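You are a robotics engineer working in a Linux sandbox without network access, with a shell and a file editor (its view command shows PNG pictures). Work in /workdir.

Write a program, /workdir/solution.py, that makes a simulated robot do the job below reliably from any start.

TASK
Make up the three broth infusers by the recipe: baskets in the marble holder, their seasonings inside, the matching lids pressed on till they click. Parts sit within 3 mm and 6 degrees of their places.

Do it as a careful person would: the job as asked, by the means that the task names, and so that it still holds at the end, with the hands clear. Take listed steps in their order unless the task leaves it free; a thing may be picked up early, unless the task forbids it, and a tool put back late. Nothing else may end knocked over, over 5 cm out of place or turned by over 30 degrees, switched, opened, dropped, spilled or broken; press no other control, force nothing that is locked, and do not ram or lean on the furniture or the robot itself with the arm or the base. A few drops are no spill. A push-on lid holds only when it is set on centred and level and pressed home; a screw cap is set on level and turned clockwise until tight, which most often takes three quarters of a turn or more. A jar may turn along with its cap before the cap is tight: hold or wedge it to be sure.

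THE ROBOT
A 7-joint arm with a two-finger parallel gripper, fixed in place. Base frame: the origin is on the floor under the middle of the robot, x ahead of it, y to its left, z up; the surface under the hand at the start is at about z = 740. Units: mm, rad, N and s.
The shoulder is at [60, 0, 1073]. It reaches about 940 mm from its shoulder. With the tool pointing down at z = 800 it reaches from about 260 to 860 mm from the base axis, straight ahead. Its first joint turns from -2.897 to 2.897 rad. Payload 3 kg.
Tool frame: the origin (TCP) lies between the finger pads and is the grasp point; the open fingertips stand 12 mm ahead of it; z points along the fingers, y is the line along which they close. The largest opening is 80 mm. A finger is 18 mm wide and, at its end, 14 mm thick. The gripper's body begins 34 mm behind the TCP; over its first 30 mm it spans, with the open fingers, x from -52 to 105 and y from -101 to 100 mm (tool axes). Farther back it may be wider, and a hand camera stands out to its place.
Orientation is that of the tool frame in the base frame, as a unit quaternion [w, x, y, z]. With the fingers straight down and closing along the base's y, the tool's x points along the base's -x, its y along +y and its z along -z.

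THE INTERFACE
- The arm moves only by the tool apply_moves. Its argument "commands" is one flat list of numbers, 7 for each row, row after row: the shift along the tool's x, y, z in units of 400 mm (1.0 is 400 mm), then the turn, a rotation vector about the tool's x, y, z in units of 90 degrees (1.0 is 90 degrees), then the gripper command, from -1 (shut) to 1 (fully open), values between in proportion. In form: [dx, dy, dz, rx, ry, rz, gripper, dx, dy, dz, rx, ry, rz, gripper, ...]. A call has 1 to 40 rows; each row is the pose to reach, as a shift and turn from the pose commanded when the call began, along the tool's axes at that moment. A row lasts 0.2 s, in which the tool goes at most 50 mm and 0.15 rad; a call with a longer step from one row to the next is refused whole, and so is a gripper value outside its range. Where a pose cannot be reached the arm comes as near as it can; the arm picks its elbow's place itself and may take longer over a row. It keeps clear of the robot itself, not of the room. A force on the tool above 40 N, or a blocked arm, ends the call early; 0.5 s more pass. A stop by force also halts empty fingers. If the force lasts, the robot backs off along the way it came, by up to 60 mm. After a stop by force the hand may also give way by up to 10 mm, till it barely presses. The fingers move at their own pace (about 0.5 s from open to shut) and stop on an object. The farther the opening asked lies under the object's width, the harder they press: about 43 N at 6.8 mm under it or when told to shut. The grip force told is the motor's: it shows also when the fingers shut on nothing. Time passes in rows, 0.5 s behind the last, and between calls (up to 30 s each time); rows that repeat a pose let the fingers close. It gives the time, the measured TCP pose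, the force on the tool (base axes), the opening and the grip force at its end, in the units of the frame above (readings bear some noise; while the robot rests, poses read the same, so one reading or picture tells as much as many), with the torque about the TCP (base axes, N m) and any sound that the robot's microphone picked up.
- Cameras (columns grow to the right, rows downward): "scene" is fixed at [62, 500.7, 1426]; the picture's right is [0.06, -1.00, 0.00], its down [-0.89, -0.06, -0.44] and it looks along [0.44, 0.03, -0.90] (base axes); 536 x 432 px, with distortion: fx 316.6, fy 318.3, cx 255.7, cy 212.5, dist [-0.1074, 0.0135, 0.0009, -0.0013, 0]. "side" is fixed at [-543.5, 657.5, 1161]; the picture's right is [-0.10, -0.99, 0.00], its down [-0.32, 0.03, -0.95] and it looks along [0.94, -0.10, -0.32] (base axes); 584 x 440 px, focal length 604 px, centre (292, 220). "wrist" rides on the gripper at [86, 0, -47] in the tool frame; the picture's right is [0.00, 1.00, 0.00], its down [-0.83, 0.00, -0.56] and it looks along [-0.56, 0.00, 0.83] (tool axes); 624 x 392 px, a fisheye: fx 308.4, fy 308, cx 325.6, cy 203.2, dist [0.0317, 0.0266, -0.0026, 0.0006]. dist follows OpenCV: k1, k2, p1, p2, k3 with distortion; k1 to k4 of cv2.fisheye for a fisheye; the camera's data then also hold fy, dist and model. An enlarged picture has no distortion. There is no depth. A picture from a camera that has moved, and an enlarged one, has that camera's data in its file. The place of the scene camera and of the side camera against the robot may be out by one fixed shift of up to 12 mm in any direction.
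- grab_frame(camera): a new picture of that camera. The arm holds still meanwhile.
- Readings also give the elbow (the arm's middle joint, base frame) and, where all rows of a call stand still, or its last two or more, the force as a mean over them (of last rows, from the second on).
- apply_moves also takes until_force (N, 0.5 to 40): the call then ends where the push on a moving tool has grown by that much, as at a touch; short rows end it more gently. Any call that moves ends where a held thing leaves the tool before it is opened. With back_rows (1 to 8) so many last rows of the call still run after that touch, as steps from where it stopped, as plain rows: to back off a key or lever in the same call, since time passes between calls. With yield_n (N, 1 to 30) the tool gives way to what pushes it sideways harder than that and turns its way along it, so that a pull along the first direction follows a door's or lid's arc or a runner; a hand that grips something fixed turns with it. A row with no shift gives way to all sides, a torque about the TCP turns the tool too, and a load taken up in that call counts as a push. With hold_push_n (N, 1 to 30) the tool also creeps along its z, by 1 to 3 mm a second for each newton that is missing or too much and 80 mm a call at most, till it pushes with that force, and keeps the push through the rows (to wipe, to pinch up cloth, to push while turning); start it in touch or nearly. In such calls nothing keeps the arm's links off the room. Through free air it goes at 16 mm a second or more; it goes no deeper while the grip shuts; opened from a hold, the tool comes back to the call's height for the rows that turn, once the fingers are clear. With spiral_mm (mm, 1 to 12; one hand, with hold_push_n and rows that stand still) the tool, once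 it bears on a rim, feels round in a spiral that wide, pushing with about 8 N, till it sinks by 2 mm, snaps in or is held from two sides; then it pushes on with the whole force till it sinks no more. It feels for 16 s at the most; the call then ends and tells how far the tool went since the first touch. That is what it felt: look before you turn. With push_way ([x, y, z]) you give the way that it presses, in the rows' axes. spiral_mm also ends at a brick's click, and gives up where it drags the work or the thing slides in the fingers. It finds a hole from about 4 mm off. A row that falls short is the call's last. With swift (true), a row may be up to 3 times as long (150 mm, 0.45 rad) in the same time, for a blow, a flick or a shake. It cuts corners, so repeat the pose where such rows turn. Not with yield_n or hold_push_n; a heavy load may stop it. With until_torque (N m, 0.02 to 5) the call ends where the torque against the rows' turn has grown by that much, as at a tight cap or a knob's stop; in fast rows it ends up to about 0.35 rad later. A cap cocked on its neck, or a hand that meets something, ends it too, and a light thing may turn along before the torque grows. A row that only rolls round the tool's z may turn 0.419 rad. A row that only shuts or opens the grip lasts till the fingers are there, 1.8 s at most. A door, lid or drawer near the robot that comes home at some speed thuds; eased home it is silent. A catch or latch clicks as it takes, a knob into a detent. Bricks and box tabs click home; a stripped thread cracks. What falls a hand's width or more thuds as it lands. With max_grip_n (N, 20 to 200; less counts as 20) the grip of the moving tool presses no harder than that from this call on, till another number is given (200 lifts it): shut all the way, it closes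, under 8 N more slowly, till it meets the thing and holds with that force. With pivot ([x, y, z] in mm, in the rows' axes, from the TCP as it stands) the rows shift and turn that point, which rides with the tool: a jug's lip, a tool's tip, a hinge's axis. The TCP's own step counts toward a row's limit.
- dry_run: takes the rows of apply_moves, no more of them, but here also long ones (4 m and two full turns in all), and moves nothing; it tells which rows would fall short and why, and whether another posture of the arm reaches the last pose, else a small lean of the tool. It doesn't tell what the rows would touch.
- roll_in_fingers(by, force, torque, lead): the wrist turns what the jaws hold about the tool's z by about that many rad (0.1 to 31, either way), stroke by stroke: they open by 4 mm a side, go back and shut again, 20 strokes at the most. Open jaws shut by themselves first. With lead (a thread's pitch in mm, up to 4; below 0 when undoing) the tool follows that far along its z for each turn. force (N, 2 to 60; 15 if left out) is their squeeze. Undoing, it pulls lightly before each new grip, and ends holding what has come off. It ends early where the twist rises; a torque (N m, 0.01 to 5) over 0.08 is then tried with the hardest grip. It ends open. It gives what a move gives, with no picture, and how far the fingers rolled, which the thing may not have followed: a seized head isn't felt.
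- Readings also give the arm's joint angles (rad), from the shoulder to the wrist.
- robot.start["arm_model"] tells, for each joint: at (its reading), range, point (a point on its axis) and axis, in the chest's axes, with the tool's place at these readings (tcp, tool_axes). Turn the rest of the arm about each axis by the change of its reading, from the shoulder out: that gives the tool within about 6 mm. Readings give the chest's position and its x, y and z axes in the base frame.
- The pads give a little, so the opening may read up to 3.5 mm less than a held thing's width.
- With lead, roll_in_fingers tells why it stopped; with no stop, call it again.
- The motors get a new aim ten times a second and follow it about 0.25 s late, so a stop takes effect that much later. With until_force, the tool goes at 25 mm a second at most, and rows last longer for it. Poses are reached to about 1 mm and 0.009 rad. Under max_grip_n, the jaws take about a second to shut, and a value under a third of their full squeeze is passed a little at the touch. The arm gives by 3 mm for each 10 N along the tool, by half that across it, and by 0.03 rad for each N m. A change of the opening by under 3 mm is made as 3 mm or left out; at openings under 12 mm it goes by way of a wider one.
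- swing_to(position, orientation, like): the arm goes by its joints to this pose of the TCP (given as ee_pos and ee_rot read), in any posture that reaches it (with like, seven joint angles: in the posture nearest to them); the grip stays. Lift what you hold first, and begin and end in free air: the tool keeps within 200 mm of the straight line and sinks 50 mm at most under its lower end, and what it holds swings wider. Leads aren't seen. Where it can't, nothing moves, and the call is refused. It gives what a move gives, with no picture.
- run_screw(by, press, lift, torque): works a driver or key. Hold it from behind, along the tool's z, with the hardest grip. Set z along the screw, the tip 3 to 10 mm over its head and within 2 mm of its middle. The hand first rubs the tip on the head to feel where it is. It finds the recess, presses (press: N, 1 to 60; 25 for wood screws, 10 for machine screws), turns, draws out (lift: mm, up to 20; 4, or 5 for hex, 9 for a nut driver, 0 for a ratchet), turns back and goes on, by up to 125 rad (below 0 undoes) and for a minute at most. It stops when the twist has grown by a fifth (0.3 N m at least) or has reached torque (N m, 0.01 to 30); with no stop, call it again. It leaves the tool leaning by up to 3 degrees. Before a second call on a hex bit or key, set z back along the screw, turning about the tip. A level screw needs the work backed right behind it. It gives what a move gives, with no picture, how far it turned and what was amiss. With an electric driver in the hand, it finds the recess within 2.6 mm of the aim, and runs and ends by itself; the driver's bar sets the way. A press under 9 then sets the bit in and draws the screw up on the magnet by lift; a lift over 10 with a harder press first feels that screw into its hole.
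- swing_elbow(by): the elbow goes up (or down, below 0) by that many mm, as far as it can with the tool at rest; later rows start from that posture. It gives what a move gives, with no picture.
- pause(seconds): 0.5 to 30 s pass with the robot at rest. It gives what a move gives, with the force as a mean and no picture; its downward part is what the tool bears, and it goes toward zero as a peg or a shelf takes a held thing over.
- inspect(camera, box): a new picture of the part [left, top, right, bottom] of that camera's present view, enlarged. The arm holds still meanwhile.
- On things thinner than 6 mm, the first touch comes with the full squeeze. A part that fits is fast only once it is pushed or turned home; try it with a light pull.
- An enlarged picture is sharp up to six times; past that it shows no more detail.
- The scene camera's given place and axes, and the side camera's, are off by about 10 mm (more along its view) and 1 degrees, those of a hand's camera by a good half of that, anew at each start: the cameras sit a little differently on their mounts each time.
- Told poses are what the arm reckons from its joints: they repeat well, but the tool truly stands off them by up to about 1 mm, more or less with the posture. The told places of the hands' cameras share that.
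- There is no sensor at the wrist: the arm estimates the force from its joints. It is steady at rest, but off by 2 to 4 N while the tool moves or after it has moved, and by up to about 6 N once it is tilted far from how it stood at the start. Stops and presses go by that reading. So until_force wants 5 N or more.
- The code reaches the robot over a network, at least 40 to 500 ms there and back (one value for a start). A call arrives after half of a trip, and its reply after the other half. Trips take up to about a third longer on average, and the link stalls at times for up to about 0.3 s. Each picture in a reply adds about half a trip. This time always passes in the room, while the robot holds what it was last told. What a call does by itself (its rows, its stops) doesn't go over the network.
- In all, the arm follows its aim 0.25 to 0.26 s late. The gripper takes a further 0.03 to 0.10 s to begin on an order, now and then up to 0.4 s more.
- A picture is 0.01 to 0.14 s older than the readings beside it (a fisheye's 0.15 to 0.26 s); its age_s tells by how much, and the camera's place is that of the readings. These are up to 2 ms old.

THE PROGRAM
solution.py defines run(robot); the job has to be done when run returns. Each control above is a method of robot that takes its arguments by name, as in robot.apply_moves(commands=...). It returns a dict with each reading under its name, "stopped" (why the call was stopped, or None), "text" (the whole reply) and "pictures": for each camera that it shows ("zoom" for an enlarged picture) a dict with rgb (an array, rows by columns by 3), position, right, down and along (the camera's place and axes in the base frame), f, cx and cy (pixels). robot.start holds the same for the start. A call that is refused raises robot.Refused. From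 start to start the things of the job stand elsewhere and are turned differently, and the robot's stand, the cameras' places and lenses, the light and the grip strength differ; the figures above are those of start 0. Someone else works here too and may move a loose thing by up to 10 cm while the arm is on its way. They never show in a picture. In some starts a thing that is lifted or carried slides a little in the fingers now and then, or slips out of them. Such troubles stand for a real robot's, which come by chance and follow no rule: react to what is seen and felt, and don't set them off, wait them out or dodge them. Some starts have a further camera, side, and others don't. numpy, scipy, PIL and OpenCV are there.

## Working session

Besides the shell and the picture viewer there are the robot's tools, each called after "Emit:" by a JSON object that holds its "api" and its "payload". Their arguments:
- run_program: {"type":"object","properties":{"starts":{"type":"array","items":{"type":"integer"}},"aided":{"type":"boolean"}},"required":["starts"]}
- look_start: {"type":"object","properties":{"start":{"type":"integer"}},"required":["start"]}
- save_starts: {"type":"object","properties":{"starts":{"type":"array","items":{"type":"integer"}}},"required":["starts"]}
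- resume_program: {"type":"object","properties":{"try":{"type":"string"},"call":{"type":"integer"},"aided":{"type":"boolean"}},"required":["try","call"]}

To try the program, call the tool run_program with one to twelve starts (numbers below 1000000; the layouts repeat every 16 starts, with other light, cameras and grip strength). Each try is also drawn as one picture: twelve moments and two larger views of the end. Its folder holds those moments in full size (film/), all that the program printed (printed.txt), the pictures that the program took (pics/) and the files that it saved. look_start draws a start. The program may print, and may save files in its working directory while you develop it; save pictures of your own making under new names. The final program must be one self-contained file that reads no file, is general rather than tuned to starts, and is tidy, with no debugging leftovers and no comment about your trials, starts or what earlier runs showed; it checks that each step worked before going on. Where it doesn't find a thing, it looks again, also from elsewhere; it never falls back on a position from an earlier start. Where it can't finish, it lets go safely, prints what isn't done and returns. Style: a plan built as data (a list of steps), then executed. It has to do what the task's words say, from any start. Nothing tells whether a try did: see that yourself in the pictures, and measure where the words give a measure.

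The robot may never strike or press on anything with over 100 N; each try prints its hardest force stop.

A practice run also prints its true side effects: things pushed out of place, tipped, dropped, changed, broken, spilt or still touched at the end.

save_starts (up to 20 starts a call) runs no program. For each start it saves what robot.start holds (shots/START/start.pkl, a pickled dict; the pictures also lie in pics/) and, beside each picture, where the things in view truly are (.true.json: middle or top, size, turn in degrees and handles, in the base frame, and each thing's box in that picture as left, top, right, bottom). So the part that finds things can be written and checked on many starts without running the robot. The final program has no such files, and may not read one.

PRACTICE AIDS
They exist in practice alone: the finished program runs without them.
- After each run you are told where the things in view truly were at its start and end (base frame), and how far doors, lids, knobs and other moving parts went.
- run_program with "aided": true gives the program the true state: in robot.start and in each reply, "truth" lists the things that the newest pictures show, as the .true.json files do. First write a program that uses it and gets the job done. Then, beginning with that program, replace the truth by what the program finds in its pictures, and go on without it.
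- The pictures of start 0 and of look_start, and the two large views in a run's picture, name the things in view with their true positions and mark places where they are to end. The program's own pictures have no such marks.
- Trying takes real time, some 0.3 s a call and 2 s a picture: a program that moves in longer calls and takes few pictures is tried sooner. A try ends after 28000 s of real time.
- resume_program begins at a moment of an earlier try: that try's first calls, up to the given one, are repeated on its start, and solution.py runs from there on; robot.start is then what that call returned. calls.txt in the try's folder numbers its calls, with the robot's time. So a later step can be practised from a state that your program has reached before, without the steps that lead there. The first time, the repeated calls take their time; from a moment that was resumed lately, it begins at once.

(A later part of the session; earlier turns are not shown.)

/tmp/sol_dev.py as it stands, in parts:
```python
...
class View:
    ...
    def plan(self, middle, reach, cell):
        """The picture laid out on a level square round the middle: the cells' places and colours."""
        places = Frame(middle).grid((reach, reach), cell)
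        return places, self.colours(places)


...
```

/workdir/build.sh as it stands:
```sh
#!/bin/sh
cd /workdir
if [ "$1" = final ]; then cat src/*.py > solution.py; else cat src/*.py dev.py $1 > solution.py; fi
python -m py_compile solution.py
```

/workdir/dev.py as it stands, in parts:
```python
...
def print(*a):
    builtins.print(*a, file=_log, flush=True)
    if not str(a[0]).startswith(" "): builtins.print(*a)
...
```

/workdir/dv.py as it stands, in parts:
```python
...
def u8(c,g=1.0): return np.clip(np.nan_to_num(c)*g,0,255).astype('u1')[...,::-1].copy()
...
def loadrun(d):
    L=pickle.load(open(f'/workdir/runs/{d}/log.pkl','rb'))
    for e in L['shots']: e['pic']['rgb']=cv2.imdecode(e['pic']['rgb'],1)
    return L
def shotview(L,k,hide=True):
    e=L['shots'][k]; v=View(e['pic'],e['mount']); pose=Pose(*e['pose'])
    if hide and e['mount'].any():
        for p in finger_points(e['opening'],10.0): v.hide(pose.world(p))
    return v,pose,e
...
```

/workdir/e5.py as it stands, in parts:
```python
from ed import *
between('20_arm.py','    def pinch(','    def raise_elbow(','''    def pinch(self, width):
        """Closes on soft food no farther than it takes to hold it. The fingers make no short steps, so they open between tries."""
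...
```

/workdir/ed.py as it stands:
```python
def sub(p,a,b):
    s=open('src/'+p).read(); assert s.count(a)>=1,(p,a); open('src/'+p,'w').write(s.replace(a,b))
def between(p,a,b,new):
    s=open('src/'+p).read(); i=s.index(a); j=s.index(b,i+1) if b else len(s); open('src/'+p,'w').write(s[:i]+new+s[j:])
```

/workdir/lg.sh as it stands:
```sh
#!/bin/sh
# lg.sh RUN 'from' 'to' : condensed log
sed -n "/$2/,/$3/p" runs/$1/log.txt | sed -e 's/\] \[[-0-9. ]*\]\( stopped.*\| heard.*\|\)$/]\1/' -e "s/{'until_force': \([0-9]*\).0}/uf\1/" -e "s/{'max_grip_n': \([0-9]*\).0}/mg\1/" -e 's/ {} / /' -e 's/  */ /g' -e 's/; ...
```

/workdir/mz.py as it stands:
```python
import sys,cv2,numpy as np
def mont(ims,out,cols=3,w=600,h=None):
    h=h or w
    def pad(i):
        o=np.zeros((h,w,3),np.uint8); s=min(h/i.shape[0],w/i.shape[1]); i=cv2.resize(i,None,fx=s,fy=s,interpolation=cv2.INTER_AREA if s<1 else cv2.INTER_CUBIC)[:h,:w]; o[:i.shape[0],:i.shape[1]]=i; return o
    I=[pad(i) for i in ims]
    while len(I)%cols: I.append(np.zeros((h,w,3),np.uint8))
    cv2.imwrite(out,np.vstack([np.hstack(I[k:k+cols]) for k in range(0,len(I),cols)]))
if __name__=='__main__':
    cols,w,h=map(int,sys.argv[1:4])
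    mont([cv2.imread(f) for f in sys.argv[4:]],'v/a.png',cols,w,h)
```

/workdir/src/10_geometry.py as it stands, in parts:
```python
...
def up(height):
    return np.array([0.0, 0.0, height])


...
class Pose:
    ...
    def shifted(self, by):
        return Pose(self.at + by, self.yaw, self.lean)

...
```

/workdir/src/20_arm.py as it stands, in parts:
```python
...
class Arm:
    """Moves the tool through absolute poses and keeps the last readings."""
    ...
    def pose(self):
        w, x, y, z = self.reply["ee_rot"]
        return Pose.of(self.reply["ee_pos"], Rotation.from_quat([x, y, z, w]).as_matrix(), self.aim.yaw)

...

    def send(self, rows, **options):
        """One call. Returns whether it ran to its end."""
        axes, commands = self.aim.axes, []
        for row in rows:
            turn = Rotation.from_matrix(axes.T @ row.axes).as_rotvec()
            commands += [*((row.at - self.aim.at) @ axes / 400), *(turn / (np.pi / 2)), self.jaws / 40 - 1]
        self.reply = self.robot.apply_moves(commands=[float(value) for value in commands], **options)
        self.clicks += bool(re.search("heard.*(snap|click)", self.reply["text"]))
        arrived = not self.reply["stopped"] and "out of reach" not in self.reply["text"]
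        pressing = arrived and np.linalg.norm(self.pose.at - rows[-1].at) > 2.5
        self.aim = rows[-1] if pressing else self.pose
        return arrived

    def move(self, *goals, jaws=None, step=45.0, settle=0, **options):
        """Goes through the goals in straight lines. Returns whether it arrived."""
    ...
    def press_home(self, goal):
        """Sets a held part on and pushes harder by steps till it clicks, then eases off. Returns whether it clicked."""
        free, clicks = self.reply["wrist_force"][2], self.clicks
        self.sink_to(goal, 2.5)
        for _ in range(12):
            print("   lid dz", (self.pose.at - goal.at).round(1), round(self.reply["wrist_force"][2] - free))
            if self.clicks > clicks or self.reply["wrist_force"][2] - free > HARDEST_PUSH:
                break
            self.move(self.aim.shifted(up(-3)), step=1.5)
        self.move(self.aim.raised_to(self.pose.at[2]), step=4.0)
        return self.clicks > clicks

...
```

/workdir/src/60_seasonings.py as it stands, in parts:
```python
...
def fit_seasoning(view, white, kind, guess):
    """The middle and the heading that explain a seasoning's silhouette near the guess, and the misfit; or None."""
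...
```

```bash
cd /workdir; ./lg.sh 022_start11 '== seat the basket of the green' 'NOTHING' 20; echo; ./lg.sh 021_start11 '== seat the basket of the green' 'NOTHING' 14; echo; ./lg.sh 022_start13 '== add the mushroom' 'NOTHING' 28; echo; ./lg.sh 022_start2 '== seat the basket of the yellow' '== add' 24
```

```text
 == seat the basket of the green infuser cpu 21
 25 t70 17 j76 [431.4 391.5 835.4] err [ 0.9 2.4 -1.9] y2.99 l0.00 o76.0 g0 [3. 1. 0.]
 26 look 12
 27 t72 4 j76 [431.3 391.5 835.3] err [ 0.4 2.6 -2. ] y2.99 l0.00 o76.0 g0 [3. 1. 0.]
 28 t75 11 {'until_force': 8.0, 'max_grip_n': 40.0} j76 [432.1 391.1 790. ] err [ 1.2 2.2 -2.2] y2.99 l0.00 o76.0 g0 [2. 0. 1.]
 29 t78 1 j0 [432.1 391.1 790. ] err [ 1.2 2.2 -2.2] y2.99 l0.00 o57.4 g32 [2. 0. 1.]
 30 t79 4 j0 [431.8 390.8 835.2] err [ 0.9 1.9 -2. ] y2.99 l0.00 o57.4 g32 [ 3. 1. -1.]
 31 t81 10 j0 [484.4 496. 836.1] err [-16.2 -29.4 -2.1] y2.94 l0.00 o0.0 g23 [2. 1. 1.] stopped in row 6: the held thing left the tool
Could not seat the basket of the green infuser: stopped in row 6: the held thing left the tool
 32 t83 2 j71 [484.4 495.9 836.1] err [ 0. -0.1 0. ] y2.94 l0.00 o70.9 g0 [2. 1. 1.]
 33 t85 3 j71 [484.1 495.5 880.7] err [-0.3 -0.4 -0.4] y2.94 l0.00 o70.9 g0 [2. 2. 0.]
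 34 t86 1 j71 [484. 495.7 880.6] err [-0.1 0.2 -0.1] y2.94 l0.00 o70.9 g0 [2. 2. 0.]
 35 t89 10 j80 [437.3 516.9 881.2] err [0.3 0.3 0.4] y2.34 l0.35 o79.9 g0 [2. 0. 1.]
 36 look 13
 basket [92. 0. 35.] 0.0
 37 t92 7 j80 [ 436.4 489.2 1024.9] err [-0.2 -0.2 0.3] y2.37 l0.55 o79.9 g0 [3. 1. 2.]
 38 look 14
 39 t95 6 j80 [ 546.6 489. 1024.7] err [-0. -0.3 0.1] y2.49 l0.55 o79.9 g0 [2. 1. 1.]
 40 look 15
 41 t99 8 j80 [ 381.8 585.6 1024.4] err [ 0.2 1. -0.2] y2.21 l0.55 o79.9 g0 [1. 2. 0.]

 == seat the basket of the green infuser cpu 20
 25 t69 17 j76 [431.1 391.3 836. ] err [ 1.1 2.4 -1.2] y2.98 l0.00 o76.0 g0 [ 2. -0. 1.]
 26 look 12
 27 t72 4 j76 [431.6 390.3 836.2] err [ 1.2 1.4 -1. ] y2.99 l0.01 o76.0 g0 [1. 0. 1.]
 28 t75 11 {'until_force': 8.0, 'max_grip_n': 40.0} j76 [430.7 389.1 792. ] err [ 0.3 0.2 -0.2] y2.99 l0.00 o76.0 g0 [2. 0. 0.]
 29 t77 1 j0 [430.7 389.2 792.1] err [0. 0.1 0.1] y2.99 l0.00 o57.4 g32 [2. 0. 0.]
 30 t79 4 j0 [430.2 389.3 837.6] err [-0.2 0.4 0.4] y2.98 l0.00 o17.5 g0 [3. 0. 1.] stopped in row 4: the held thing left the tool
Could not seat the basket of the green infuser: stopped in row 4: the held thing left the tool
 31 t80 2 j71 [430.3 389.3 837.7] err [0.1 0. 0.1] y2.98 l0.00 o70.9 g0 [3. 0. 1.]
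 32 t82 3 j71 [429.8 388.9 882. ] err [-0.5 -0.4 -0.7] y2.98 l0.00 o70.9 g0 [2. 2. 1.]
 33 t83 1 j71 [430. 389. 882.] err [0.2 0.1 0. ] y2.98 l0.00 o70.9 g0 [2. 2. 1.]
 34 t86 10 j80 [437.5 517.3 881.3] err [ 0.3 -0.1 0.4] y2.33 l0.35 o79.9 g0 [1. 0. 1.]
 35 look 13
 basket [92. -0. 35.] 0.0

 == add the mushroom of the green infuser cpu 37
 196 t440 12 j38 [102.1 712.3 810.4] err [ 0.2 1. -0.8] y1.78 l0.00 o36.7 g0 [-2. -1. -1.]
 197 look 42
 198 t442 4 j38 [102.4 711.8 811.7] err [-0. 0.3 0.5] y1.79 l0.01 o36.7 g0 [-1. -1. -2.]
 199 t445 12 {'until_force': 8.0, 'max_grip_n': 200.0} j38 [103. 711.5 766.1] err [ 0.6 0. -0.1] y1.79 l0.00 o36.7 g0 [ 0. -1. -3.]
 200 t447 1 j18 [103. 711.5 766.1] err [0. 0. 0.] y1.79 l0.00 o17.6 g2 [ 1. -1. -3.] stopped in row 1: the held thing left the tool
Could not add the mushroom of the green infuser: stopped in row 1: the held thing left the tool
 201 t448 2 j18 [102.8 711.6 786.3] err [-0.2 0.1 0.2] y1.79 l0.00 o18.4 g0 [-1. 0. -1.]
 202 t450 4 j18 [102.6 711.5 811. ] err [ 0.2 0. -0.2] y1.79 l0.00 o18.4 g0 [ 1. -1. -2.]
 203 t451 2 j33 [102.6 711.5 810.9] err [ 0. 0. -0.1] y1.79 l0.00 o33.1 g0 [ 1. -1. -2.]
 204 t453 3 j33 [102.8 711.1 855.3] err [ 0.2 -0.4 -0.6] y1.79 l0.00 o33.1 g0 [-1. -1. -2.]
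 205 t454 1 j33 [102.7 711.4 855.6] err [-0.1 0.3 0.3] y1.79 l0.00 o33.1 g0 [-1. -1. -2.]
 206 t457 12 j80 [435.7 518.7 881.6] err [-0.5 -0.2 0.8] y2.33 l0.35 o79.9 g0 [-1. 0. -2.]
 207 look 43
 basket [91.9 0.2 35.4] 1.0
 changed 0
 208 t461 13 j80 [ 55.4 706.2 1024.9] err [0.7 1. 0.3] y1.69 l0.55 o79.9 g0 [ 1. -1. -0.]
 209 look 44
 210 t465 8 j38 [100.5 712.2 811.8] err [0.6 0.7 0.6] y1.76 l0.01 o37.8 g0 [-0. 1. -1.]
 211 look 45
 212 t468 4 j38 [102.5 711.4 810.8] err [ 0.1 -0.1 -0.4] y1.79 l0.00 o37.8 g0 [-0. -0. -1.]
 213 t471 11 {'until_force': 8.0, 'max_grip_n': 200.0} j38 [102.6 711.7 766.2] err [0.2 0.2 0. ] y1.78 l0.00 o37.8 g0 [ 2. -2. -1.]
 214 t472 1 j18 [102.7 711.7 766.3] err [0.1 0. 0.1] y1.79 l0.00 o17.6 g0 [ 2. -2. -1.]
 215 t473 1 j25 [102.6 711.7 766.3] err [-0.1 0. 0. ] y1.79 l0.00 o24.8 g0 [ 2. -2. -1.]
 216 t474 1 j16 [102.6 711.7 766.3] err [0. 0. 0.] y1.79 l0.00 o16.9 g0 [ 2. -2. -1.]
 217 t476 1 j25 [102.6 711.7 766.3] err [0. 0. 0.] y1.79 l0.00 o24.8 g0 [ 2. -2. -1.]
 218 t477 1 j15 [102.6 711.7 766.3] err [0. 0. 0.] y1.79 l0.00 o14.8 g0 [ 2. -2. -1.]
 219 t478 1 j25 [102.6 711.7 766.3] err [0. 0. 0.] y1.79 l0.00 o24.8 g0 [ 2. -2. -1.]

 == seat the basket of the yellow infuser cpu 21
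 56 t136 9 j76 [ 710.5 -109.1 816.2] err [-12.9 -2.3 -21. ] y2.65 l0.00 o75.6 g0 [-2. 0. 0.]
 57 look 17
 58 t138 4 j76 [ 710.5 -108.9 816.3] err [-12.4 -2.3 -21. ] y2.65 l0.00 o75.6 g0 [-2. 0. 0.]
 59 t140 11 {'until_force': 8.0, 'max_grip_n': 40.0} j76 [ 710.6 -107.8 806.8] err [-12.3 -1.2 14.5] y2.61 l0.01 o75.6 g0 [-1. 1. 2.] stopped in row 5
Could not seat the basket of the yellow infuser: stopped in row 5: the force on the tool changed by as much as was asked
 60 t141 3 j76 [ 710. -108.3 839.8] err [-0.6 -0.5 -0.2] y2.61 l0.01 o75.6 g0 [-0. 0. -0.]
 61 t143 8 j80 [ 685.8 -75.1 1024.1] err [ 0. 0.6 -0.5] y2.56 l0.55 o79.6 g0 [0. 1. 0.]
 62 look 18
 63 t146 8 j76 [ 724.9 -105.6 837.3] err [ 0.3 -0. 0. ] y2.65 l0.00 o75.6 g0 [-1. 1. 1.]
 64 look 19
 65 t148 4 j76 [ 723.9 -105.6 837.2] err [ 0.5 0. -0. ] y2.65 l0.00 o75.6 g0 [-0. 0. 1.]
 66 t151 11 {'until_force': 8.0, 'max_grip_n': 40.0} j76 [ 723.1 -106.4 792.4] err [-0.3 -0.8 0.1] y2.65 l0.00 o75.6 g0 [-2. -1. 1.]
 67 t152 1 j0 [ 723.1 -105.9 793.5] err [0. 0.5 1.1] y2.64 l0.01 o0.0 g31 [-1. -0. 1.]
Could not seat the basket of the yellow infuser: the basket is not in the fingers.
 68 t154 2 j71 [ 722.7 -106. 792. ] err [-0.4 -0.1 -1.5] y2.65 l0.01 o70.0 g0 [-1. -1. 0.]
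 69 t155 3 j71 [ 723. -106. 837.8] err [0.3 0. 0.8] y2.65 l0.00 o70.0 g0 [ 0. -1. 0.]
 70 t156 1 j71 [ 723.2 -106. 839.6] err [ 0.2 0. -0.4] y2.65 l0.01 o70.0 g0 [-1. 0. -1.]
 71 t159 11 j80 [677.6 241.2 881.9] err [ 1.7 -0.1 0.9] y2.11 l0.35 o80.0 g0 [ 0. -1. 0.]
 72 look 20
 basket [-92. 0. 35.] 0.0
 73 t162 11 j80 [ 685.7 -76.1 1024.5] err [ 0.7 0.2 -0.1] y2.61 l0.54 o80.0 g0 [0. 2. 0.]
 74 look 21
 75 t165 8 j76 [ 663.5 -102.6 837. ] err [ 0.7 -0.2 -0.2] y2.65 l0.01 o76.0 g0 [-0. -0. 1.]
```

```bash
cd /workdir && grep -n -B4 -A4 "^  75 t186" runs/021_start13/log.txt | cut -c1-220; grep -h "err" runs/02[12]*/log.txt | python3 -c "
import sys,re,numpy as np
for l in sys.stdin:
    m=re.search(r'err \[([^\]]*)\]',l); e=np.array(m.group(1).split(),float)
    if np.linalg.norm(e)>4 and 'until_force' not in l and 'stopped' not in l: print(l.strip()[:170])
" | head -50
```

```text
86-  73 t183 6 {} j80 [304.3 645.6 858.8] err [ -1.8  -3.3 -22. ] y2.06 l0.35 o79.9 g0 [-0. -2. -1.] [ 1.   0.7  0.3  1.7 -0.7  0.7 -1.5]
87-  74 look 21
88-   basket [-92.2  -0.8  35.6] 0.93
89-  == add the cube of the green infuser cpu 23
90:  75 t186 6 {} j32 [281.6 747.3 790.6] err [ -3.8  -3.6 -22.1] y2.08 l0.20 o31.7 g0 [ 1. -2. -1.] [ 1.1  1.1  0.3  1.1 -0.6  0.9 -1.8]
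91-  76 look 22
92-  77 t189 4 {} j32 [281.2 746.4 790.8] err [ -3.4  -3.4 -21.9] y2.08 l0.20 o31.7 g0 [-0. -2.  0.] [ 1.1  1.1  0.3  1.1 -0.6  0.9 -1.8]
93-  78 t191 11 {'until_force': 8.0, 'max_grip_n': 20.0} j32 [280.3 746.6 765.9] err [-4.3 -3.2 -1.8] y2.10 l0.21 o31.7 g0 [-2. -0. -0.] [ 1.1  1.2  0.3  1.1 -0.6  0.9 -1.8] stopped in row 8: the force on the tool change
94-Could not add the cube of the green infuser: stopped in row 8: the force on the tool changed by as much as was asked; the commanded pose now lies on the row's line, as far along as the tool got.
227 t473 2 {} j0 [726.9  18.6 823.1] err [0.3 0.  5.6] y2.46 l0.00 o16.8 g40 [-5.  2. 10.] [-0.2  0.7  0.2  1.7 -0.2  0.7 -2.3]
228 t475 2 {} j0 [727.2  18.6 822.9] err [0.6 0.  8.4] y2.46 l0.00 o16.8 g40 [-7.  2. 16.] [-0.2  0.7  0.2  1.7 -0.2  0.7 -2.3]
229 t476 2 {} j0 [727.2  18.5 821.8] err [ 0.6 -0.1 10.3] y2.46 l0.00 o16.8 g40 [-10.   1.  20.] [-0.1  0.7  0.2  1.7 -0.2  0.7 -2.3] heard: snap
246 t505 2 {} j0 [728.3 109.4 822.9] err [0.7 0.1 5.8] y2.32 l0.01 o16.8 g40 [-4.  1. 11.] [-0.1  0.7  0.2  1.7 -0.2  0.7 -2.2]
247 t506 2 {} j0 [728.3 109.4 822.8] err [0.7 0.1 8.7] y2.32 l0.01 o16.8 g40 [-5.  2. 16.] [-0.1  0.7  0.2  1.7 -0.2  0.7 -2.2]
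248 t507 2 {} j0 [727.6 109.5 821.9] err [ 0.   0.2 10.8] y2.32 l0.01 o16.8 g40 [-9.  1. 19.] [-0.1  0.7  0.2  1.7 -0.2  0.7 -2.2] heard: snap
266 t540 2 {} j0 [726.9 203.  823.5] err [-0.2  0.   4.9] y2.19 l0.20 o16.5 g40 [-6. -1. 12.] [ 0.1  0.7  0.2  1.7 -0.5  0.7 -1.8] heard: snap
70 t178 2 {'hold_push_n': 10.0, 'spiral_mm': 4.0, 'push_way': [-0.0002599394341072654, 0.003991070080600831, 0.9999920018635661]} j0 [369.9 656.4 802. ] err [ -0.3  -0.2 
71 t180 2 {} j71 [369.6 656.6 802. ] err [ -0.6   0.  -15.9] y2.14 l0.00 o70.9 g0 [-0.  1. -1.] [ 0.8  0.9  0.4  1.4 -0.4  0.9 -1.9]
72 t181 3 {} j71 [368.5 655.3 841. ] err [ -1.7  -1.3 -21.9] y2.14 l0.00 o70.9 g0 [-0. -1. -2.] [ 0.8  0.9  0.4  1.4 -0.4  0.9 -1.9]
73 t183 6 {} j80 [304.3 645.6 858.8] err [ -1.8  -3.3 -22. ] y2.06 l0.35 o79.9 g0 [-0. -2. -1.] [ 1.   0.7  0.3  1.7 -0.7  0.7 -1.5]
75 t186 6 {} j32 [281.6 747.3 790.6] err [ -3.8  -3.6 -22.1] y2.08 l0.20 o31.7 g0 [ 1. -2. -1.] [ 1.1  1.1  0.3  1.1 -0.6  0.9 -1.8]
77 t189 4 {} j32 [281.2 746.4 790.8] err [ -3.4  -3.4 -21.9] y2.08 l0.20 o31.7 g0 [-0. -2.  0.] [ 1.1  1.1  0.3  1.1 -0.6  0.9 -1.8]
255 t570 2 {} j0 [499.7 527.4 823.2] err [0.7 0.6 6.6] y2.40 l0.00 o16.9 g44 [-2. -4. 12.] [ 0.8  0.7  0.1  1.6 -0.1  0.8 -2.3]
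256 t572 2 {} j0 [500.1 527.6 823.3] err [1.1 0.8 9.7] y2.40 l0.00 o16.9 g44 [-3. -4. 17.] [ 0.8  0.7  0.1  1.6 -0.1  0.8 -2.3]
257 t573 2 {} j0 [500.  527.6 822.6] err [ 1.   0.8 12. ] y2.40 l0.00 o16.9 g44 [-3. -5. 19.] [ 0.8  0.7  0.1  1.6 -0.1  0.8 -2.3] heard: snap
275 t605 2 {} j0 [435.2 593.  824.6] err [0.2 0.1 5.6] y2.26 l0.10 o16.9 g44 [-3. -6. 10.] [ 0.8  0.8  0.2  1.5 -0.1  0.9 -2.2]
276 t606 2 {} j0 [435.2 593.1 824.5] err [0.2 0.2 8.5] y2.26 l0.10 o16.9 g44 [-3. -8. 15.] [ 0.8  0.8  0.2  1.5 -0.1  0.9 -2.2]
277 t607 2 {} j0 [435.4 592.7 823.5] err [ 0.4 -0.2 10.5] y2.26 l0.10 o16.9 g44 [-4. -9. 18.] [ 0.8  0.8  0.2  1.5 -0.1  0.9 -2.2] heard: snap
87 t200 9 {} j80 [ -11.   803.4 1029. ] err [0.7 0.7 4.5] y2.14 l0.55 o79.9 g0 [3. 0. 0.] [ 1.4  0.8  0.6  1.1 -1.   1.2 -1.7]
89 t202 1 {} j80 [ -11.   803.3 1029. ] err [0.7 0.6 4.5] y2.14 l0.55 o79.9 g0 [3. 0. 0.] [ 1.4  0.8  0.6  1.1 -1.   1.2 -1.7]
114 t258 9 {} j80 [ -14.1  800.2 1021.6] err [-2.2 -2.8 -2.9] y2.14 l0.55 o79.9 g0 [2. 1. 1.] [ 1.5  0.8  0.4  1.1 -0.9  1.1 -1.7]
116 t261 1 {} j80 [ -14.2  800.1 1021.6] err [-2.3 -2.9 -2.9] y2.14 l0.55 o79.9 g0 [2. 1. 1.] [ 1.5  0.8  0.4  1.1 -0.9  1.1 -1.7]
231 t462 2 {} j0 [727.7  18.1 823.1] err [0.1 0.1 5.7] y2.46 l0.00 o16.9 g39 [-4.  2. 10.] [-0.1  0.7  0.2  1.7 -0.2  0.7 -2.3]
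232 t463 2 {} j0 [727.9  18.2 823. ] err [0.3 0.2 8.6] y2.46 l0.00 o16.9 g39 [-7.  2. 16.] [-0.1  0.7  0.2  1.7 -0.2  0.7 -2.3]
233 t464 2 {} j0 [727.8  18.2 823. ] err [ 0.2  0.2 11.6] y2.46 l0.00 o16.9 g39 [-10.   1.  22.] [-0.1  0.7  0.2  1.7 -0.2  0.7 -2.3]
234 t465 2 {} j0 [727.6  18.1 822.1] err [ 0.   0.1 13.7] y2.46 l0.00 o16.9 g39 [-12.   3.  26.] [-0.1  0.7  0.2  1.7 -0.2  0.7 -2.3] heard: snap
252 t492 2 {} j0 [727.5 109.8 823.6] err [0.5 0.2 5.8] y2.33 l0.00 o16.9 g39 [-7.  0. 11.] [-0.1  0.7  0.2  1.7 -0.2  0.8 -2.2]
253 t493 2 {} j0 [727.8 110.1 823.5] err [0.8 0.5 8.7] y2.33 l0.00 o16.9 g38 [-10.   1.  17.] [-0.1  0.7  0.2  1.7 -0.2  0.8 -2.2]
254 t494 2 {} j0 [727.3 110.4 822.3] err [ 0.3  0.8 10.5] y2.33 l0.00 o16.9 g39 [-10.   1.  20.] [-0.1  0.7  0.2  1.7 -0.2  0.8 -2.2] heard: snap
278 t554 2 {} j0 [728.1 203.1 825.9] err [1.9 1.  5.1] y-1.34 l0.70 o16.7 g39 [-14.  -4.  18.] [0.1 1.  0.1 1.2 0.6 1.3 0.9] heard: snap
281 t559 3 {} j29 [729.1 205.  867.2] err [ 1.1  2.2 -3.9] y-1.30 l0.71 o28.8 g0 [-1.  2. -2.] [0.1 0.9 0.1 1.2 0.6 1.4 0.9]
282 t563 18 {} j80 [697.2 217.4 872.5] err [ 1.   1.8 -3.6] y0.60 l0.22 o79.9 g0 [-2.  1.  1.] [ 0.1  0.6  0.2  1.8  0.1  0.7 -0.7]
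283 t568 20 {} j80 [667.3 229.6 876.6] err [ 1.1  2.  -4.3] y2.39 l0.35 o79.9 g0 [-1.  2.  1.] [ 0.2  0.5  0.2  2.  -0.7  0.5 -1.8]
285 t569 1 {} j80 [667.3 229.6 876.6] err [ 1.1  2.  -4.3] y2.39 l0.35 o79.9 g0 [-1.  2.  1.] [ 0.2  0.5  0.2  2.  -0.7  0.5 -1.8]
51 t128 2 {'hold_push_n': 10.0, 'spiral_mm': 4.0, 'push_way': [0.5652409355673452, 0.0018383638561680802, 0.824923817802156]} j0 [726.6 108.2 802. ] err [ -1.1  -0.9 -15.
52 t130 2 {} j71 [726.6 108.2 802. ] err [ -1.1  -0.9 -15.4] y2.33 l0.60 o70.6 g0 [ 1. -0.  1.] [-0.2  1.1  0.4  1.2  0.1  1.4 -2.4]
53 t131 3 {} j71 [723.7 106.6 842.9] err [ -4.   -2.5 -19.5] y2.33 l0.60 o70.6 g0 [-1. -0.  0.] [-0.2  1.   0.4  1.2  0.1  1.4 -2.4]
54 t133 10 {} j80 [673.5 148.8 861.7] err [ -2.3  -0.5 -19.3] y2.25 l0.35 o79.6 g0 [ 0.  1. -0.] [ 0.2  0.5  0.   2.  -0.6  0.5 -1.7]
56 t136 9 {} j76 [ 710.5 -109.1  816.2] err [-12.9  -2.3 -21. ] y2.65 l0.00 o75.6 g0 [-2.  0.  0.] [-0.4  0.7  0.2  1.8 -0.2  0.7 -2.5]
58 t138 4 {} j76 [ 710.5 -108.9  816.3] err [-12.4  -2.3 -21. ] y2.65 l0.00 o75.6 g0 [-2.  0.  0.] [-0.4  0.7  0.2  1.8 -0.2  0.7 -2.5]
249 t493 2 {} j0 [727.2  18.6 823.4] err [0.7 0.4 5.9] y2.46 l0.00 o16.8 g40 [-5. -0. 12.] [-0.2  0.7  0.3  1.7 -0.3  0.7 -2.3]
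250 t494 2 {} j0 [727.4  18.6 823.2] err [0.9 0.4 8.7] y2.46 l0.00 o16.8 g40 [-6. -1. 17.] [-0.2  0.7  0.3  1.7 -0.3  0.7 -2.3]
251 t495 2 {} j0 [727.1  18.1 822. ] err [ 0.6 -0.1 10.5] y2.46 l0.00 o16.8 g40 [-10.  -0.  22.] [-0.2  0.7  0.3  1.7 -0.3  0.7 -2.3] heard: snap
269 t522 2 {} j0 [726.7 110.4 823.7] err [0.3 0.2 5.8] y2.32 l0.00 o16.8 g40 [-3. -1. 12.] [-0.1  0.7  0.3  1.7 -0.3  0.8 -2.1]
270 t523 2 {} j0 [726.8 110.4 823.3] err [0.4 0.2 8.4] y2.32 l0.00 o16.8 g40 [-4. -1. 18.] [-0.1  0.7  0.3  1.7 -0.3  0.8 -2.1]
271 t524 2 {} j0 [726.4 110.6 822.3] err [ 0.   0.4 10.4] y2.32 l0.00 o16.8 g40 [-9. -3. 22.] [-0.1  0.7  0.3  1.7 -0.3  0.8 -2.1] heard: snap
289 t554 2 {} j0 [725.  202.7 826.6] err [0.3 0.3 5.7] y2.45 l0.50 o16.8 g40 [-2. -3. 11.] [ 0.3  0.7  0.   1.8 -1.   0.4 -1.6]
290 t555 2 {} j0 [725.  202.8 826.4] err [0.3 0.4 8.5] y2.45 l0.50 o16.8 g40 [-2. -4. 16.] [ 0.3  0.7  0.   1.8 -1.   0.4 -1.6]
291 t556 2 {} j0 [725.1 202.5 825.2] err [ 0.4  0.1 10.3] y2.45 l0.50 o16.8 g40 [-3. -3. 18.] [ 0.3  0.7  0.   1.8 -1.   0.4 -1.6] heard: snap
```

```bash
cd /workdir && for r in runs/01[6-9]* runs/02*; do [ -f $r/log.txt ] && grep -q "== add the mushroom" $r/log.txt && echo $r && ./lg.sh $(basename $r) '== add the mushroom' '== add the carrot' 12 | grep -A3 "until_force\|uf8" | head -4 | cut -c1-140; done; sed -n '196,201p' runs/022_start13/calls.txt | cut -c1-400; cat x1.py | head -50
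```

```text
runs/016_start0
 215 t381 7 uf8 j38 [103.9 692.8 766.3] err [0.4 0.3 0.1] y1.79 l0.01 o36.9 g0 [ 0. -3. 2.]
 216 t383 1 mg20 j18 [104. 692.8 766.2] err [ 0.1 0. -0.1] y1.79 l0.01 o18.9 g4 [ 0. -3. 2.]
 217 t384 1 j24 [104. 692.7 766.2] err [ 0. -0.1 0. ] y1.79 l0.01 o24.0 g0 [ 0. -3. 2.]
 218 t385 1 mg20 j17 [104. 692.8 766.2] err [0. 0.1 0. ] y1.79 l0.01 o18.3 g8 [ 0. -3. 2.]
runs/017_start2
 377 t681 12 uf8 j38 [576.6 421.8 765.9] err [-0.3 0. -0.3] y1.84 l0.01 o37.2 g0 [-1. 0. 0.]
 378 t683 1 mg20 j18 [576.6 421.9 766. ] err [0. 0.1 0.1] y1.84 l0.01 o19.2 g3 [-0. 0. 0.]
 379 t684 1 j24 [576.6 421.8 765.9] err [ 0. -0.1 -0.1] y1.84 l0.01 o24.2 g0 [-1. 0. 0.]
 380 t685 1 mg20 j17 [576.6 421.8 765.9] err [0. 0. 0.] y1.84 l0.01 o18.4 g9 [-1. 0. 0.]
runs/017_start4
 233 t449 12 uf8 j38 [127.3 703. 766.6] err [-0.7 0.3 0.4] y1.82 l0.00 o38.1 g0 [-2. -0. -2.]
 234 t451 1 mg20 j18 [127.6 702.6 766.5] err [ 0.3 -0.4 -0.1] y1.82 l0.01 o15.4 g22 [-3. 0. -3.] stopped in row 1: the held thing left the t
Could not add the mushroom of the green infuser: stopped in row 1: the held thing left the tool
 235 t452 2 j18 [127.8 702.4 786.8] err [ 0.2 -0.2 0.3] y1.83 l0.01 o18.6 g0 [-3. -1. -2.]
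runs/017_start5
 199 t415 12 uf8 j38 [115.7 660.5 766. ] err [ 0. 0.4 -0.2] y1.81 l0.00 o37.1 g0 [0. 1. 2.]
 200 t417 1 mg20 j18 [115.7 660.4 765.9] err [ 0. -0.1 -0.1] y1.81 l0.00 o18.7 g3 [0. 1. 2.]
 201 t418 1 j24 [115.7 660.5 765.9] err [0. 0.1 0. ] y1.81 l0.00 o23.8 g0 [1. 1. 2.]
 202 t419 1 mg20 j17 [115.7 660.5 765.8] err [ 0. 0. -0.1] y1.81 l0.00 o17.6 g8 [0. 1. 2.]
runs/021_start1
 194 t409 12 {'until_force': 8.0, 'max_grip_n': 200.0} j38 [593.8 412.7 765.7] err [-0.3 -0.5 -0.5] y1.86 l0.00 o37.0 g0 [-1. 2. -1.]
 195 t410 1 j18 [593.8 412.6 765.7] err [ 0. -0.1 0. ] y1.86 l0.01 o19.0 g4 [-1. 1. -2.]
 196 t412 4 j18 [593.6 414.1 811.2] err [-0.5 0.9 0. ] y1.85 l0.01 o19.0 g4 [ 1. 2. -2.]
 197 t418 24 j18 [720.3 25.3 836.8] err [ 0.6 -0.4 -0.8] y2.47 l0.00 o19.0 g4 [ 0. 2. -2.]
runs/021_start13
 211 t484 12 {'until_force': 8.0, 'max_grip_n': 200.0} j38 [103.5 712.1 766. ] err [ 0.7 0.2 -0.2] y1.78 l0.00 o36.7 g0 [-0. -0. -2.]
 212 t486 1 j18 [103.4 712.1 766.1] err [-0.1 0. 0.1] y1.78 l0.00 o18.4 g7 [-0. -0. -2.]
 213 t487 4 j18 [102. 711.8 811.5] err [-0.8 -0.1 0.3] y1.79 l0.00 o18.4 g7 [-2. -1. -2.]
 214 t493 25 j18 [488.4 526.1 838.6] err [-0.8 -0.8 1.2] y2.41 l0.01 o18.4 g6 [ 0. 0. -3.]
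runs/022_start13
 199 t445 12 {'until_force': 8.0, 'max_grip_n': 200.0} j38 [103. 711.5 766.1] err [ 0.6 0. -0.1] y1.79 l0.00 o36.7 g0 [ 0. -1. -3.]
 200 t447 1 j18 [103. 711.5 766.1] err [0. 0. 0.] y1.79 l0.00 o17.6 g2 [ 1. -1. -3.] stopped in row 1: the held thing left the tool
Could not add the mushroom of the green infuser: stopped in row 1: the held thing left the tool
 201 t448 2 j18 [102.8 711.6 786.3] err [-0.2 0.1 0.2] y1.79 l0.00 o18.4 g0 [-1. 0. -1.]
runs/022_start14
 198 t402 11 {'until_force': 8.0, 'max_grip_n': 200.0} j38 [587.2 429.6 766.5] err [ 0. -0.2 0.3] y1.83 l0.01 o38.3 g0 [-3. 1. 1.]
 199 t404 1 j18 [587.2 429.7 766.7] err [0. 0.1 0.2] y1.84 l0.01 o18.5 g7 [-3. 1. 0.]
 200 t405 4 j18 [586.8 429.1 810.7] err [-0.4 -0.7 -0.5] y1.83 l0.00 o18.5 g8 [-1. 1. -1.]
 201 t411 24 j18 [717.6 25.3 838.5] err [-1.9 -0.1 1. ] y2.47 l0.00 o18.5 g7 [-2. 1. -1.]
runs/022_start2
 216 t433 11 {'until_force': 8.0, 'max_grip_n': 200.0} j38 [577.2 421.6 766.4] err [-0.3 -0.1 0.2] y1.83 l0.01 o37.6 g0 [-0. -1. -0.]
 217 t434 1 j18 [577.2 421.6 766.4] err [0. 0. 0.] y1.83 l0.00 o18.8 g4 [-0. -1. 0.]
 218 t435 4 j18 [577.5 421.8 810.8] err [ 0. 0.1 -0.4] y1.83 l0.00 o18.8 g5 [-1. 0. 1.]
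 219 t441 25 j18 [719.7 25.4 839.7] err [0.8 0.6 2.1] y2.47 l0.01 o18.8 g4 [-1. -0. 0.]
196 439.6 s apply_moves
197 439.9 s grab_frame
198 442.1 s apply_moves
199 445.4 s apply_moves
200 446.8 s apply_moves
201 448.0 s apply_moves
def run(robot):
    arm=Arm(robot); arm.jaws=0; P=lambda t:builtins.print(t,arm.pose.at.round(1),np.round(arm.reply['wrist_force']),round(arm.reply['time'],1),arm.reply['stopped'])
    p0=arm.pose; P('start')
    for off in ((0,0),(1.5,0),(-1.5,0),(0,1.5),(0,-1.5),(3,0),(0,-3)):
        arm.move(p0.shifted([*off,12]),step=6.0,settle=2)
        arm.move(p0.shifted([*off,-20]),step=4.0,until_force=10.0); P(off)
        if arm.pose.at[2]>p0.at[2]-11:
            arm.move(arm.aim,settle=1,hold_push_n=10.0,spiral_mm=4.0,push_way=[float(v) for v in up(-1)@arm.aim.axes]); P('  spiral')
            if off==(0,0): builtins.print(arm.reply['text'][:400])
        arm.move(arm.aim.raised_to(p0.at[2]+12),step=6.0)
```

```bash
cd /workdir && cat > e11.py <<'E'
from ed import *
f='20_arm.py'
sub(f,'''    def send(self, rows, **options):
        """One call. Returns whether it ran to its end."""''','''    def send(self, rows, pressing=False, **options):
        """One call. Returns whether it ran to its end. A pressing arm gives way, so its pose doesn't tell its aim."""''')
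sub(f,'''        pressing = arrived and np.linalg.norm(self.pose.at - rows[-1].at) > 2.5
        self.aim = rows[-1] if pressing else self.pose''','''        self.aim = rows[-1] if pressing and arrived else self.pose''')
sub(f,'self.move(self.aim.shifted(up(-3)), step=1.5)','self.move(self.aim.shifted(up(-3)), step=1.5, pressing=True)')
E
python e11.py; cat > x2.py <<'E'
def run(robot):
    arm=Arm(robot); arm.jaws=38; p0=arm.pose
    def J(j,**o):
        arm.move(arm.aim,jaws=j,**o); r=arm.reply
        return f"{r['opening']:.1f}/{r['grasp_force']:.0f}"+('!' if r['stopped'] else '')
    arm.move(p0.shifted(up(35)),step=10.)
    for a,b in ((38,18),(22.5,18.5)):
        out=[]
        for k in range(30): J(a); out.append(J(b).split('/')[0])
        builtins.print('free',a,b,*out)
    J(38); arm.move(p0,step=5.,settle=2)
    for a,b,n in ((23.5,19.8,8),(23,19.2,8),(23,18.6,8),(22.5,18,8),(38,18.6,8),(38,18,12),(22,17.4,6),(22,16.8,6),(22,16.2,6)):
        out=[]
        for k in range(n): J(a); out.append(J(b))
        builtins.print('mush',a,b,*out)
        if any('!' in o for o in out): break
    J(38)
E
./build.sh x2.py
```

```text
(no output)
```

Emit:
{"api": "resume_program", "payload": {"try": "022_start13", "call": 199}}

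```text
start 13: the program ran to its end; ended at 788 s after 264 calls; force stops 0; side effects: inf mushroom broken; picture: runs/023_start13/film.png
truly, at the start (base frame, mm): yellow infuser basket middle [568.0, 440.0, 767.0], turned -42.0 degrees; bouillon cube middle [226.0, 854.0, 759.0], turned -78.0 degrees; ginger chunk middle [205.0, 772.0, 760.0], turned -65.0 degrees; lime chunk middle [183.0, 690.0, 761.0], turned -52.0 degrees; spring onion chunk middle [71.0, 763.0, 760.0], turned -39.0 degrees; red infuser basket middle [637.0, 488.0, 767.0], turned -52.0 degrees; bouillon cube middle [256.0, 802.0, 759.0], turned -76.0 degrees; small peeled clove middle [123.0, 793.0, 760.0], turned -63.0 degrees; lemongrass chunk middle [131.0, 659.0, 759.0], turned -50.0 degrees; red cherry pepper middle [235.0, 720.0, 760.0], turned -37.0 degrees; green infuser basket middle [527.0, 373.0, 767.0], turned -44.0 degrees; bouillon cube middle [287.0, 750.0, 759.0], turned -74.0 degrees; carrot chunk middle [153.0, 741.0, 759.0], turned -61.0 degrees; mushroom cap middle [101.0, 711.0, 760.0], turned -48.0 degrees; small shallot middle [174.0, 823.0, 760.0], turned -85.0 degrees; yellow infuser lid middle [741.0, 555.0, 755.0], turned -65.0 degrees
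truly, at the end (base frame, mm): yellow infuser basket middle [370.0, 656.0, 777.0], turned -42.0 degrees; bouillon cube middle [377.0, 662.0, 761.0], turned -149.0 degrees; ginger chunk middle [369.0, 665.0, 777.0], turned -124.0 degrees; lime chunk middle [360.0, 658.0, 763.0], turned -57.0 degrees; spring onion chunk middle [377.0, 645.0, 762.0], turned 19.0 degrees; red infuser basket middle [436.0, 592.0, 777.0], turned -49.0 degrees; bouillon cube middle [450.0, 591.0, 761.0], turned -147.0 degrees; small peeled clove middle [446.0, 607.0, 764.0], turned 17.0 degrees; lemongrass chunk middle [423.0, 591.0, 761.0], turned -127.0 degrees; red cherry pepper middle [436.0, 579.0, 763.0], turned 36.0 degrees; green infuser basket middle [501.0, 527.0, 777.0], turned -44.0 degrees; bouillon cube middle [511.0, 524.0, 761.0], turned -61.0 degrees; carrot chunk middle [153.0, 741.0, 759.0], turned -61.0 degrees; mushroom cap middle [101.0, 711.0, 760.0], turned -48.0 degrees; small shallot middle [493.0, 535.0, 762.0], turned -36.0 degrees; yellow infuser lid middle [741.0, 555.0, 755.0], turned -65.0 degrees
free 38 18 18.0 18.0 18.0 18.0 18.0 18.0 18.0 18.0 18.0 18.0 18.0 18.0 18.0 18.0 18.0 18.0 18.0 18.0 18.0 18.0 18.0 18.0 18.0 18.0 18.0 18.0 18.0 18.0 18.0 18.0
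free 22.5 18.5 18.7 18.7 18.7 18.7 18.7 18.7 18.7 18.7 18.7 18.7 18.7 18.7 18.7 18.7 18.7 18.7 18.7 18.7 18.7 18.7 18.7 18.7 18.7 18.7 18.7 18.7 18.7 18.7 18.7 18.7
mush 23.5 19.8 20.2/1 20.2/1 19.4/0 19.4/0 19.4/0 19.4/0 19.4/0 19.4/0
mush 23 19.2 19.4/0 19.4/0 19.4/0 19.4/0 19.4/0 19.4/0 19.4/0 19.4/0
mush 23 18.6 18.4/0 18.4/0 18.4/0 18.4/0 18.4/0 18.4/0 18.4/0 18.4/0
mush 22.5 18 18.4/0 18.4/0 18.4/0 18.4/0 18.4/0 18.4/0 18.4/0 18.4/0
mush 38 18.6 18.4/0 18.4/0 18.4/0 18.4/0 18.4/0 18.4/0 18.4/0 18.4/0
mush 38 18 18.4/0 18.4/0 18.4/0 18.4/0 18.4/0 18.4/0 18.4/0 18.4/0 18.4/0 18.4/0 18.4/0 18.4/0
mush 22 17.4 17.3/0 17.3/0 17.3/0 17.3/0 17.3/0 17.3/0
mush 22 16.8 16.6/1 16.6/0 16.6/0 16.9/0 16.9/0 16.9/0
mush 22 16.2 16.2/2 16.2/1 16.6/0 16.6/0 15.8/0 15.8/0
```

```bash
cd /workdir && cat > x3.py <<'E'
def run(robot):
    builtins.print(robot.start['text'][:300])
E
./build.sh x3.py; ls runs/022_start13 runs/023_start13; cat runs/023_start13/printed.txt | head -3 | cut -c1-200
```

```text
runs/022_start13:
calls.txt
film
film.png
log.pkl
log.txt
pics
printed.txt
solution.py

runs/023_start13:
calls.txt
film
film.png
log.txt
printed.txt
solution.py
free 38 18 18.0 18.0 18.0 18.0 18.0 18.0 18.0 18.0 18.0 18.0 18.0 18.0 18.0 18.0 18.0 18.0 18.0 18.0 18.0 18.0 18.0 18.0 18.0 18.0 18.0 18.0 18.0 18.0 18.0 18.0
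free 22.5 18.5 18.7 18.7 18.7 18.7 18.7 18.7 18.7 18.7 18.7 18.7 18.7 18.7 18.7 18.7 18.7 18.7 18.7 18.7 18.7 18.7 18.7 18.7 18.7 18.7 18.7 18.7 18.7 18.7 18.7 18.7
mush 23.5 19.8 20.2/1 20.2/1 19.4/0 19.4/0 19.4/0 19.4/0 19.4/0 19.4/0
```

Emit:
{"api": "resume_program", "payload": {"try": "022_start13", "call": 199}}

```text
start 13: the program ran to its end; ended at 446 s after 0 calls; force stops 0; side effects: none; picture: runs/024_start13/film.png
truly, at the start (base frame, mm): yellow infuser basket middle [568.0, 440.0, 767.0], turned -42.0 degrees; bouillon cube middle [226.0, 854.0, 759.0], turned -78.0 degrees; ginger chunk middle [205.0, 772.0, 760.0], turned -65.0 degrees; lime chunk middle [183.0, 690.0, 761.0], turned -52.0 degrees; spring onion chunk middle [71.0, 763.0, 760.0], turned -39.0 degrees; red infuser basket middle [637.0, 488.0, 767.0], turned -52.0 degrees; bouillon cube middle [256.0, 802.0, 759.0], turned -76.0 degrees; small peeled clove middle [123.0, 793.0, 760.0], turned -63.0 degrees; lemongrass chunk middle [131.0, 659.0, 759.0], turned -50.0 degrees; red cherry pepper middle [235.0, 720.0, 760.0], turned -37.0 degrees; green infuser basket middle [527.0, 373.0, 767.0], turned -44.0 degrees; bouillon cube middle [287.0, 750.0, 759.0], turned -74.0 degrees; carrot chunk middle [153.0, 741.0, 759.0], turned -61.0 degrees; mushroom cap middle [101.0, 711.0, 760.0], turned -48.0 degrees; small shallot middle [174.0, 823.0, 760.0], turned -85.0 degrees; yellow infuser lid middle [741.0, 555.0, 755.0], turned -65.0 degrees
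truly, at the end (base frame, mm): yellow infuser basket middle [370.0, 656.0, 777.0], turned -42.0 degrees; ginger chunk middle [369.0, 665.0, 777.0], turned -124.0 degrees; spring onion chunk middle [377.0, 645.0, 762.0], turned 19.0 degrees; red infuser basket middle [436.0, 592.0, 777.0], turned -49.0 degrees; bouillon cube middle [450.0, 591.0, 761.0], turned -147.0 degrees; green infuser basket middle [501.0, 527.0, 777.0], turned -44.0 degrees; bouillon cube middle [511.0, 524.0, 761.0], turned -61.0 degrees; carrot chunk middle [153.0, 741.0, 759.0], turned -61.0 degrees; mushroom cap middle [101.0, 711.0, 760.0], turned -48.0 degrees; yellow infuser lid middle [741.0, 555.0, 755.0], turned -65.0 degrees; red infuser lid middle [457.0, 269.0, 755.0], turned -76.0 degrees; green infuser lid middle [668.0, 375.0, 755.0], turned -40.0 degrees; black prep board middle [170.0, 751.0, 746.0], turned -60.0 degrees; carrying handle middle [89.0, 895.0, 795.0], turned -45.0 degrees; green fork tip middle [-21.0, 913.0, 749.0], turned -45.0 degrees; white fork tip middle [-56.0, 948.0, 749.0], turned -45.0 degrees
time: 445.4
ee_pos: [102.8, 711.7, 766.1]
ee_rot: [-0.001, 0.997, 0.079, 0.0]
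wrist_force: [0.5, -1.2, -2.9]
mean force: [0.59, -1.21, -2.48]
torque: [0.41, 0.04, -0.14]
opening: 36.7
grasp_force: 0.1
joint angles: [1.45, 0.927, 0.073, 1.464, -0.086, 0.75, -1.744]
elbow: [90.1, 300.9, 1196.9]
joints
```

```bash
cd /workdir && python - <<'E'
from dv import *
ims=[]
for r,ks,c in (('022_start13',(42,45,48),[101,711,760]),):
    L=loadrun(r)
    for k in ks:
        v,p,e=shotview(L,k,False); pl,col=v.plan(np.array(c,float),25,0.125); ims.append(u8(col,1.8))
        v,p,e=shotview(L,k); print(k,fit_seasoning(v,e['white'],'mushroom',np.array(c,float)))
mont(ims,'v/a.png',3,400,400)
E
./lg.sh 017_start4 '== add the mushroom' '== add the carrot' 40 | grep -v look | sed -n '4,40p' | awk '{print $1,$4,$5,$(NF-4),$(NF-3),$(NF-2)}' | grep -n " j1\| j2" | tr '\n' ';'; grep -A30 "== add the mushroom" runs/022_start13/log.txt | tail -1 >/dev/null; sed -n '/== add the mushroom/,$p' runs/022_start13/log.txt | grep -o " j[12][0-9] .* o[0-9.]* g[0-9]*" | awk '{print $1,$(NF-1),$NF}' | tr '\n' ';'
```

```text
42 (array([102.47, 711.51, 760.  ]), np.float64(1.2042771838760873), np.float64(1.9691960471924728))
45 (array([102.38, 711.4 , 760.  ]), np.float64(3.036872898470133), np.float64(2.2068147142727903))
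48 (array([102.18, 711.54, 760.  ]), np.float64(0.4188790204786391), np.float64(2.1533544638520845))
2:234 mg20 j18 held thing left;4:235 j18 [127.8 o18.6 g0 [-3.;5:236 j18 [128. o18.6 g0 [-4.;j18 o17.6 g2;j18 o18.4 g0;j18 o18.4 g0;j18 o17.6 g0;j25 o24.8 g0;j16 o16.9 g0;j25 o24.8 g0;j15 o14.8 g0;j25 o24.8 g0;j18 o18.0 g0;j25 o24.8 g0;j16 o16.9 g0;j25 o24.8 g0;j15 o15.1 g1;j25 o24.8 g0;j18 o18.0 g0;j25 o24.8 g0;j16 o16.9 g0;j25 o24.8 g0;j15 o15.1 g0;j25 o24.8 g0;j18 o18.0 g0;j25 o25.2 g0;j16 o16.2 g0;j25 o25.2 g0;j15 o15.1 g0;j25 o25.2 g0;awk: cmd. line:1: (FILENAME=- FNR=11) fatal: attempt to access field -2
```

View /workdir/v/a.png

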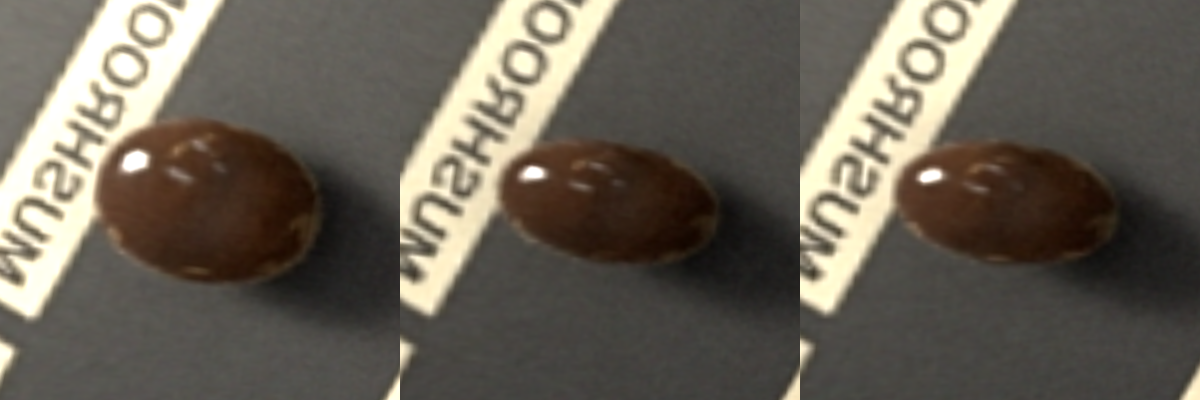

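```bash
cd /workdir
cat > x2.py <<'E'
def run(robot):
    arm=Arm(robot); arm.jaws=38; p0=arm.pose
    def J(j,**o):
        t=arm.reply['time']; arm.move(arm.aim,jaws=j,**o); r=arm.reply
        return f"{r['opening']:.1f}/{r['grasp_force']:.1f}/{r['time']-t:.1f}"+('!' if r['stopped'] else '')
    for a,b,n in ((26,22,12),(25,21.2,12),(25,20.7,12),(24.5,20.3,14),(24,20.0,14),(24,19.7,14)):
        out=[]
        for k in range(n): J(a); out.append(J(b))
        builtins.print('mush',a,b,*out)
    J(38)
E
./build.sh x2.py
```

```text
(no output)
```

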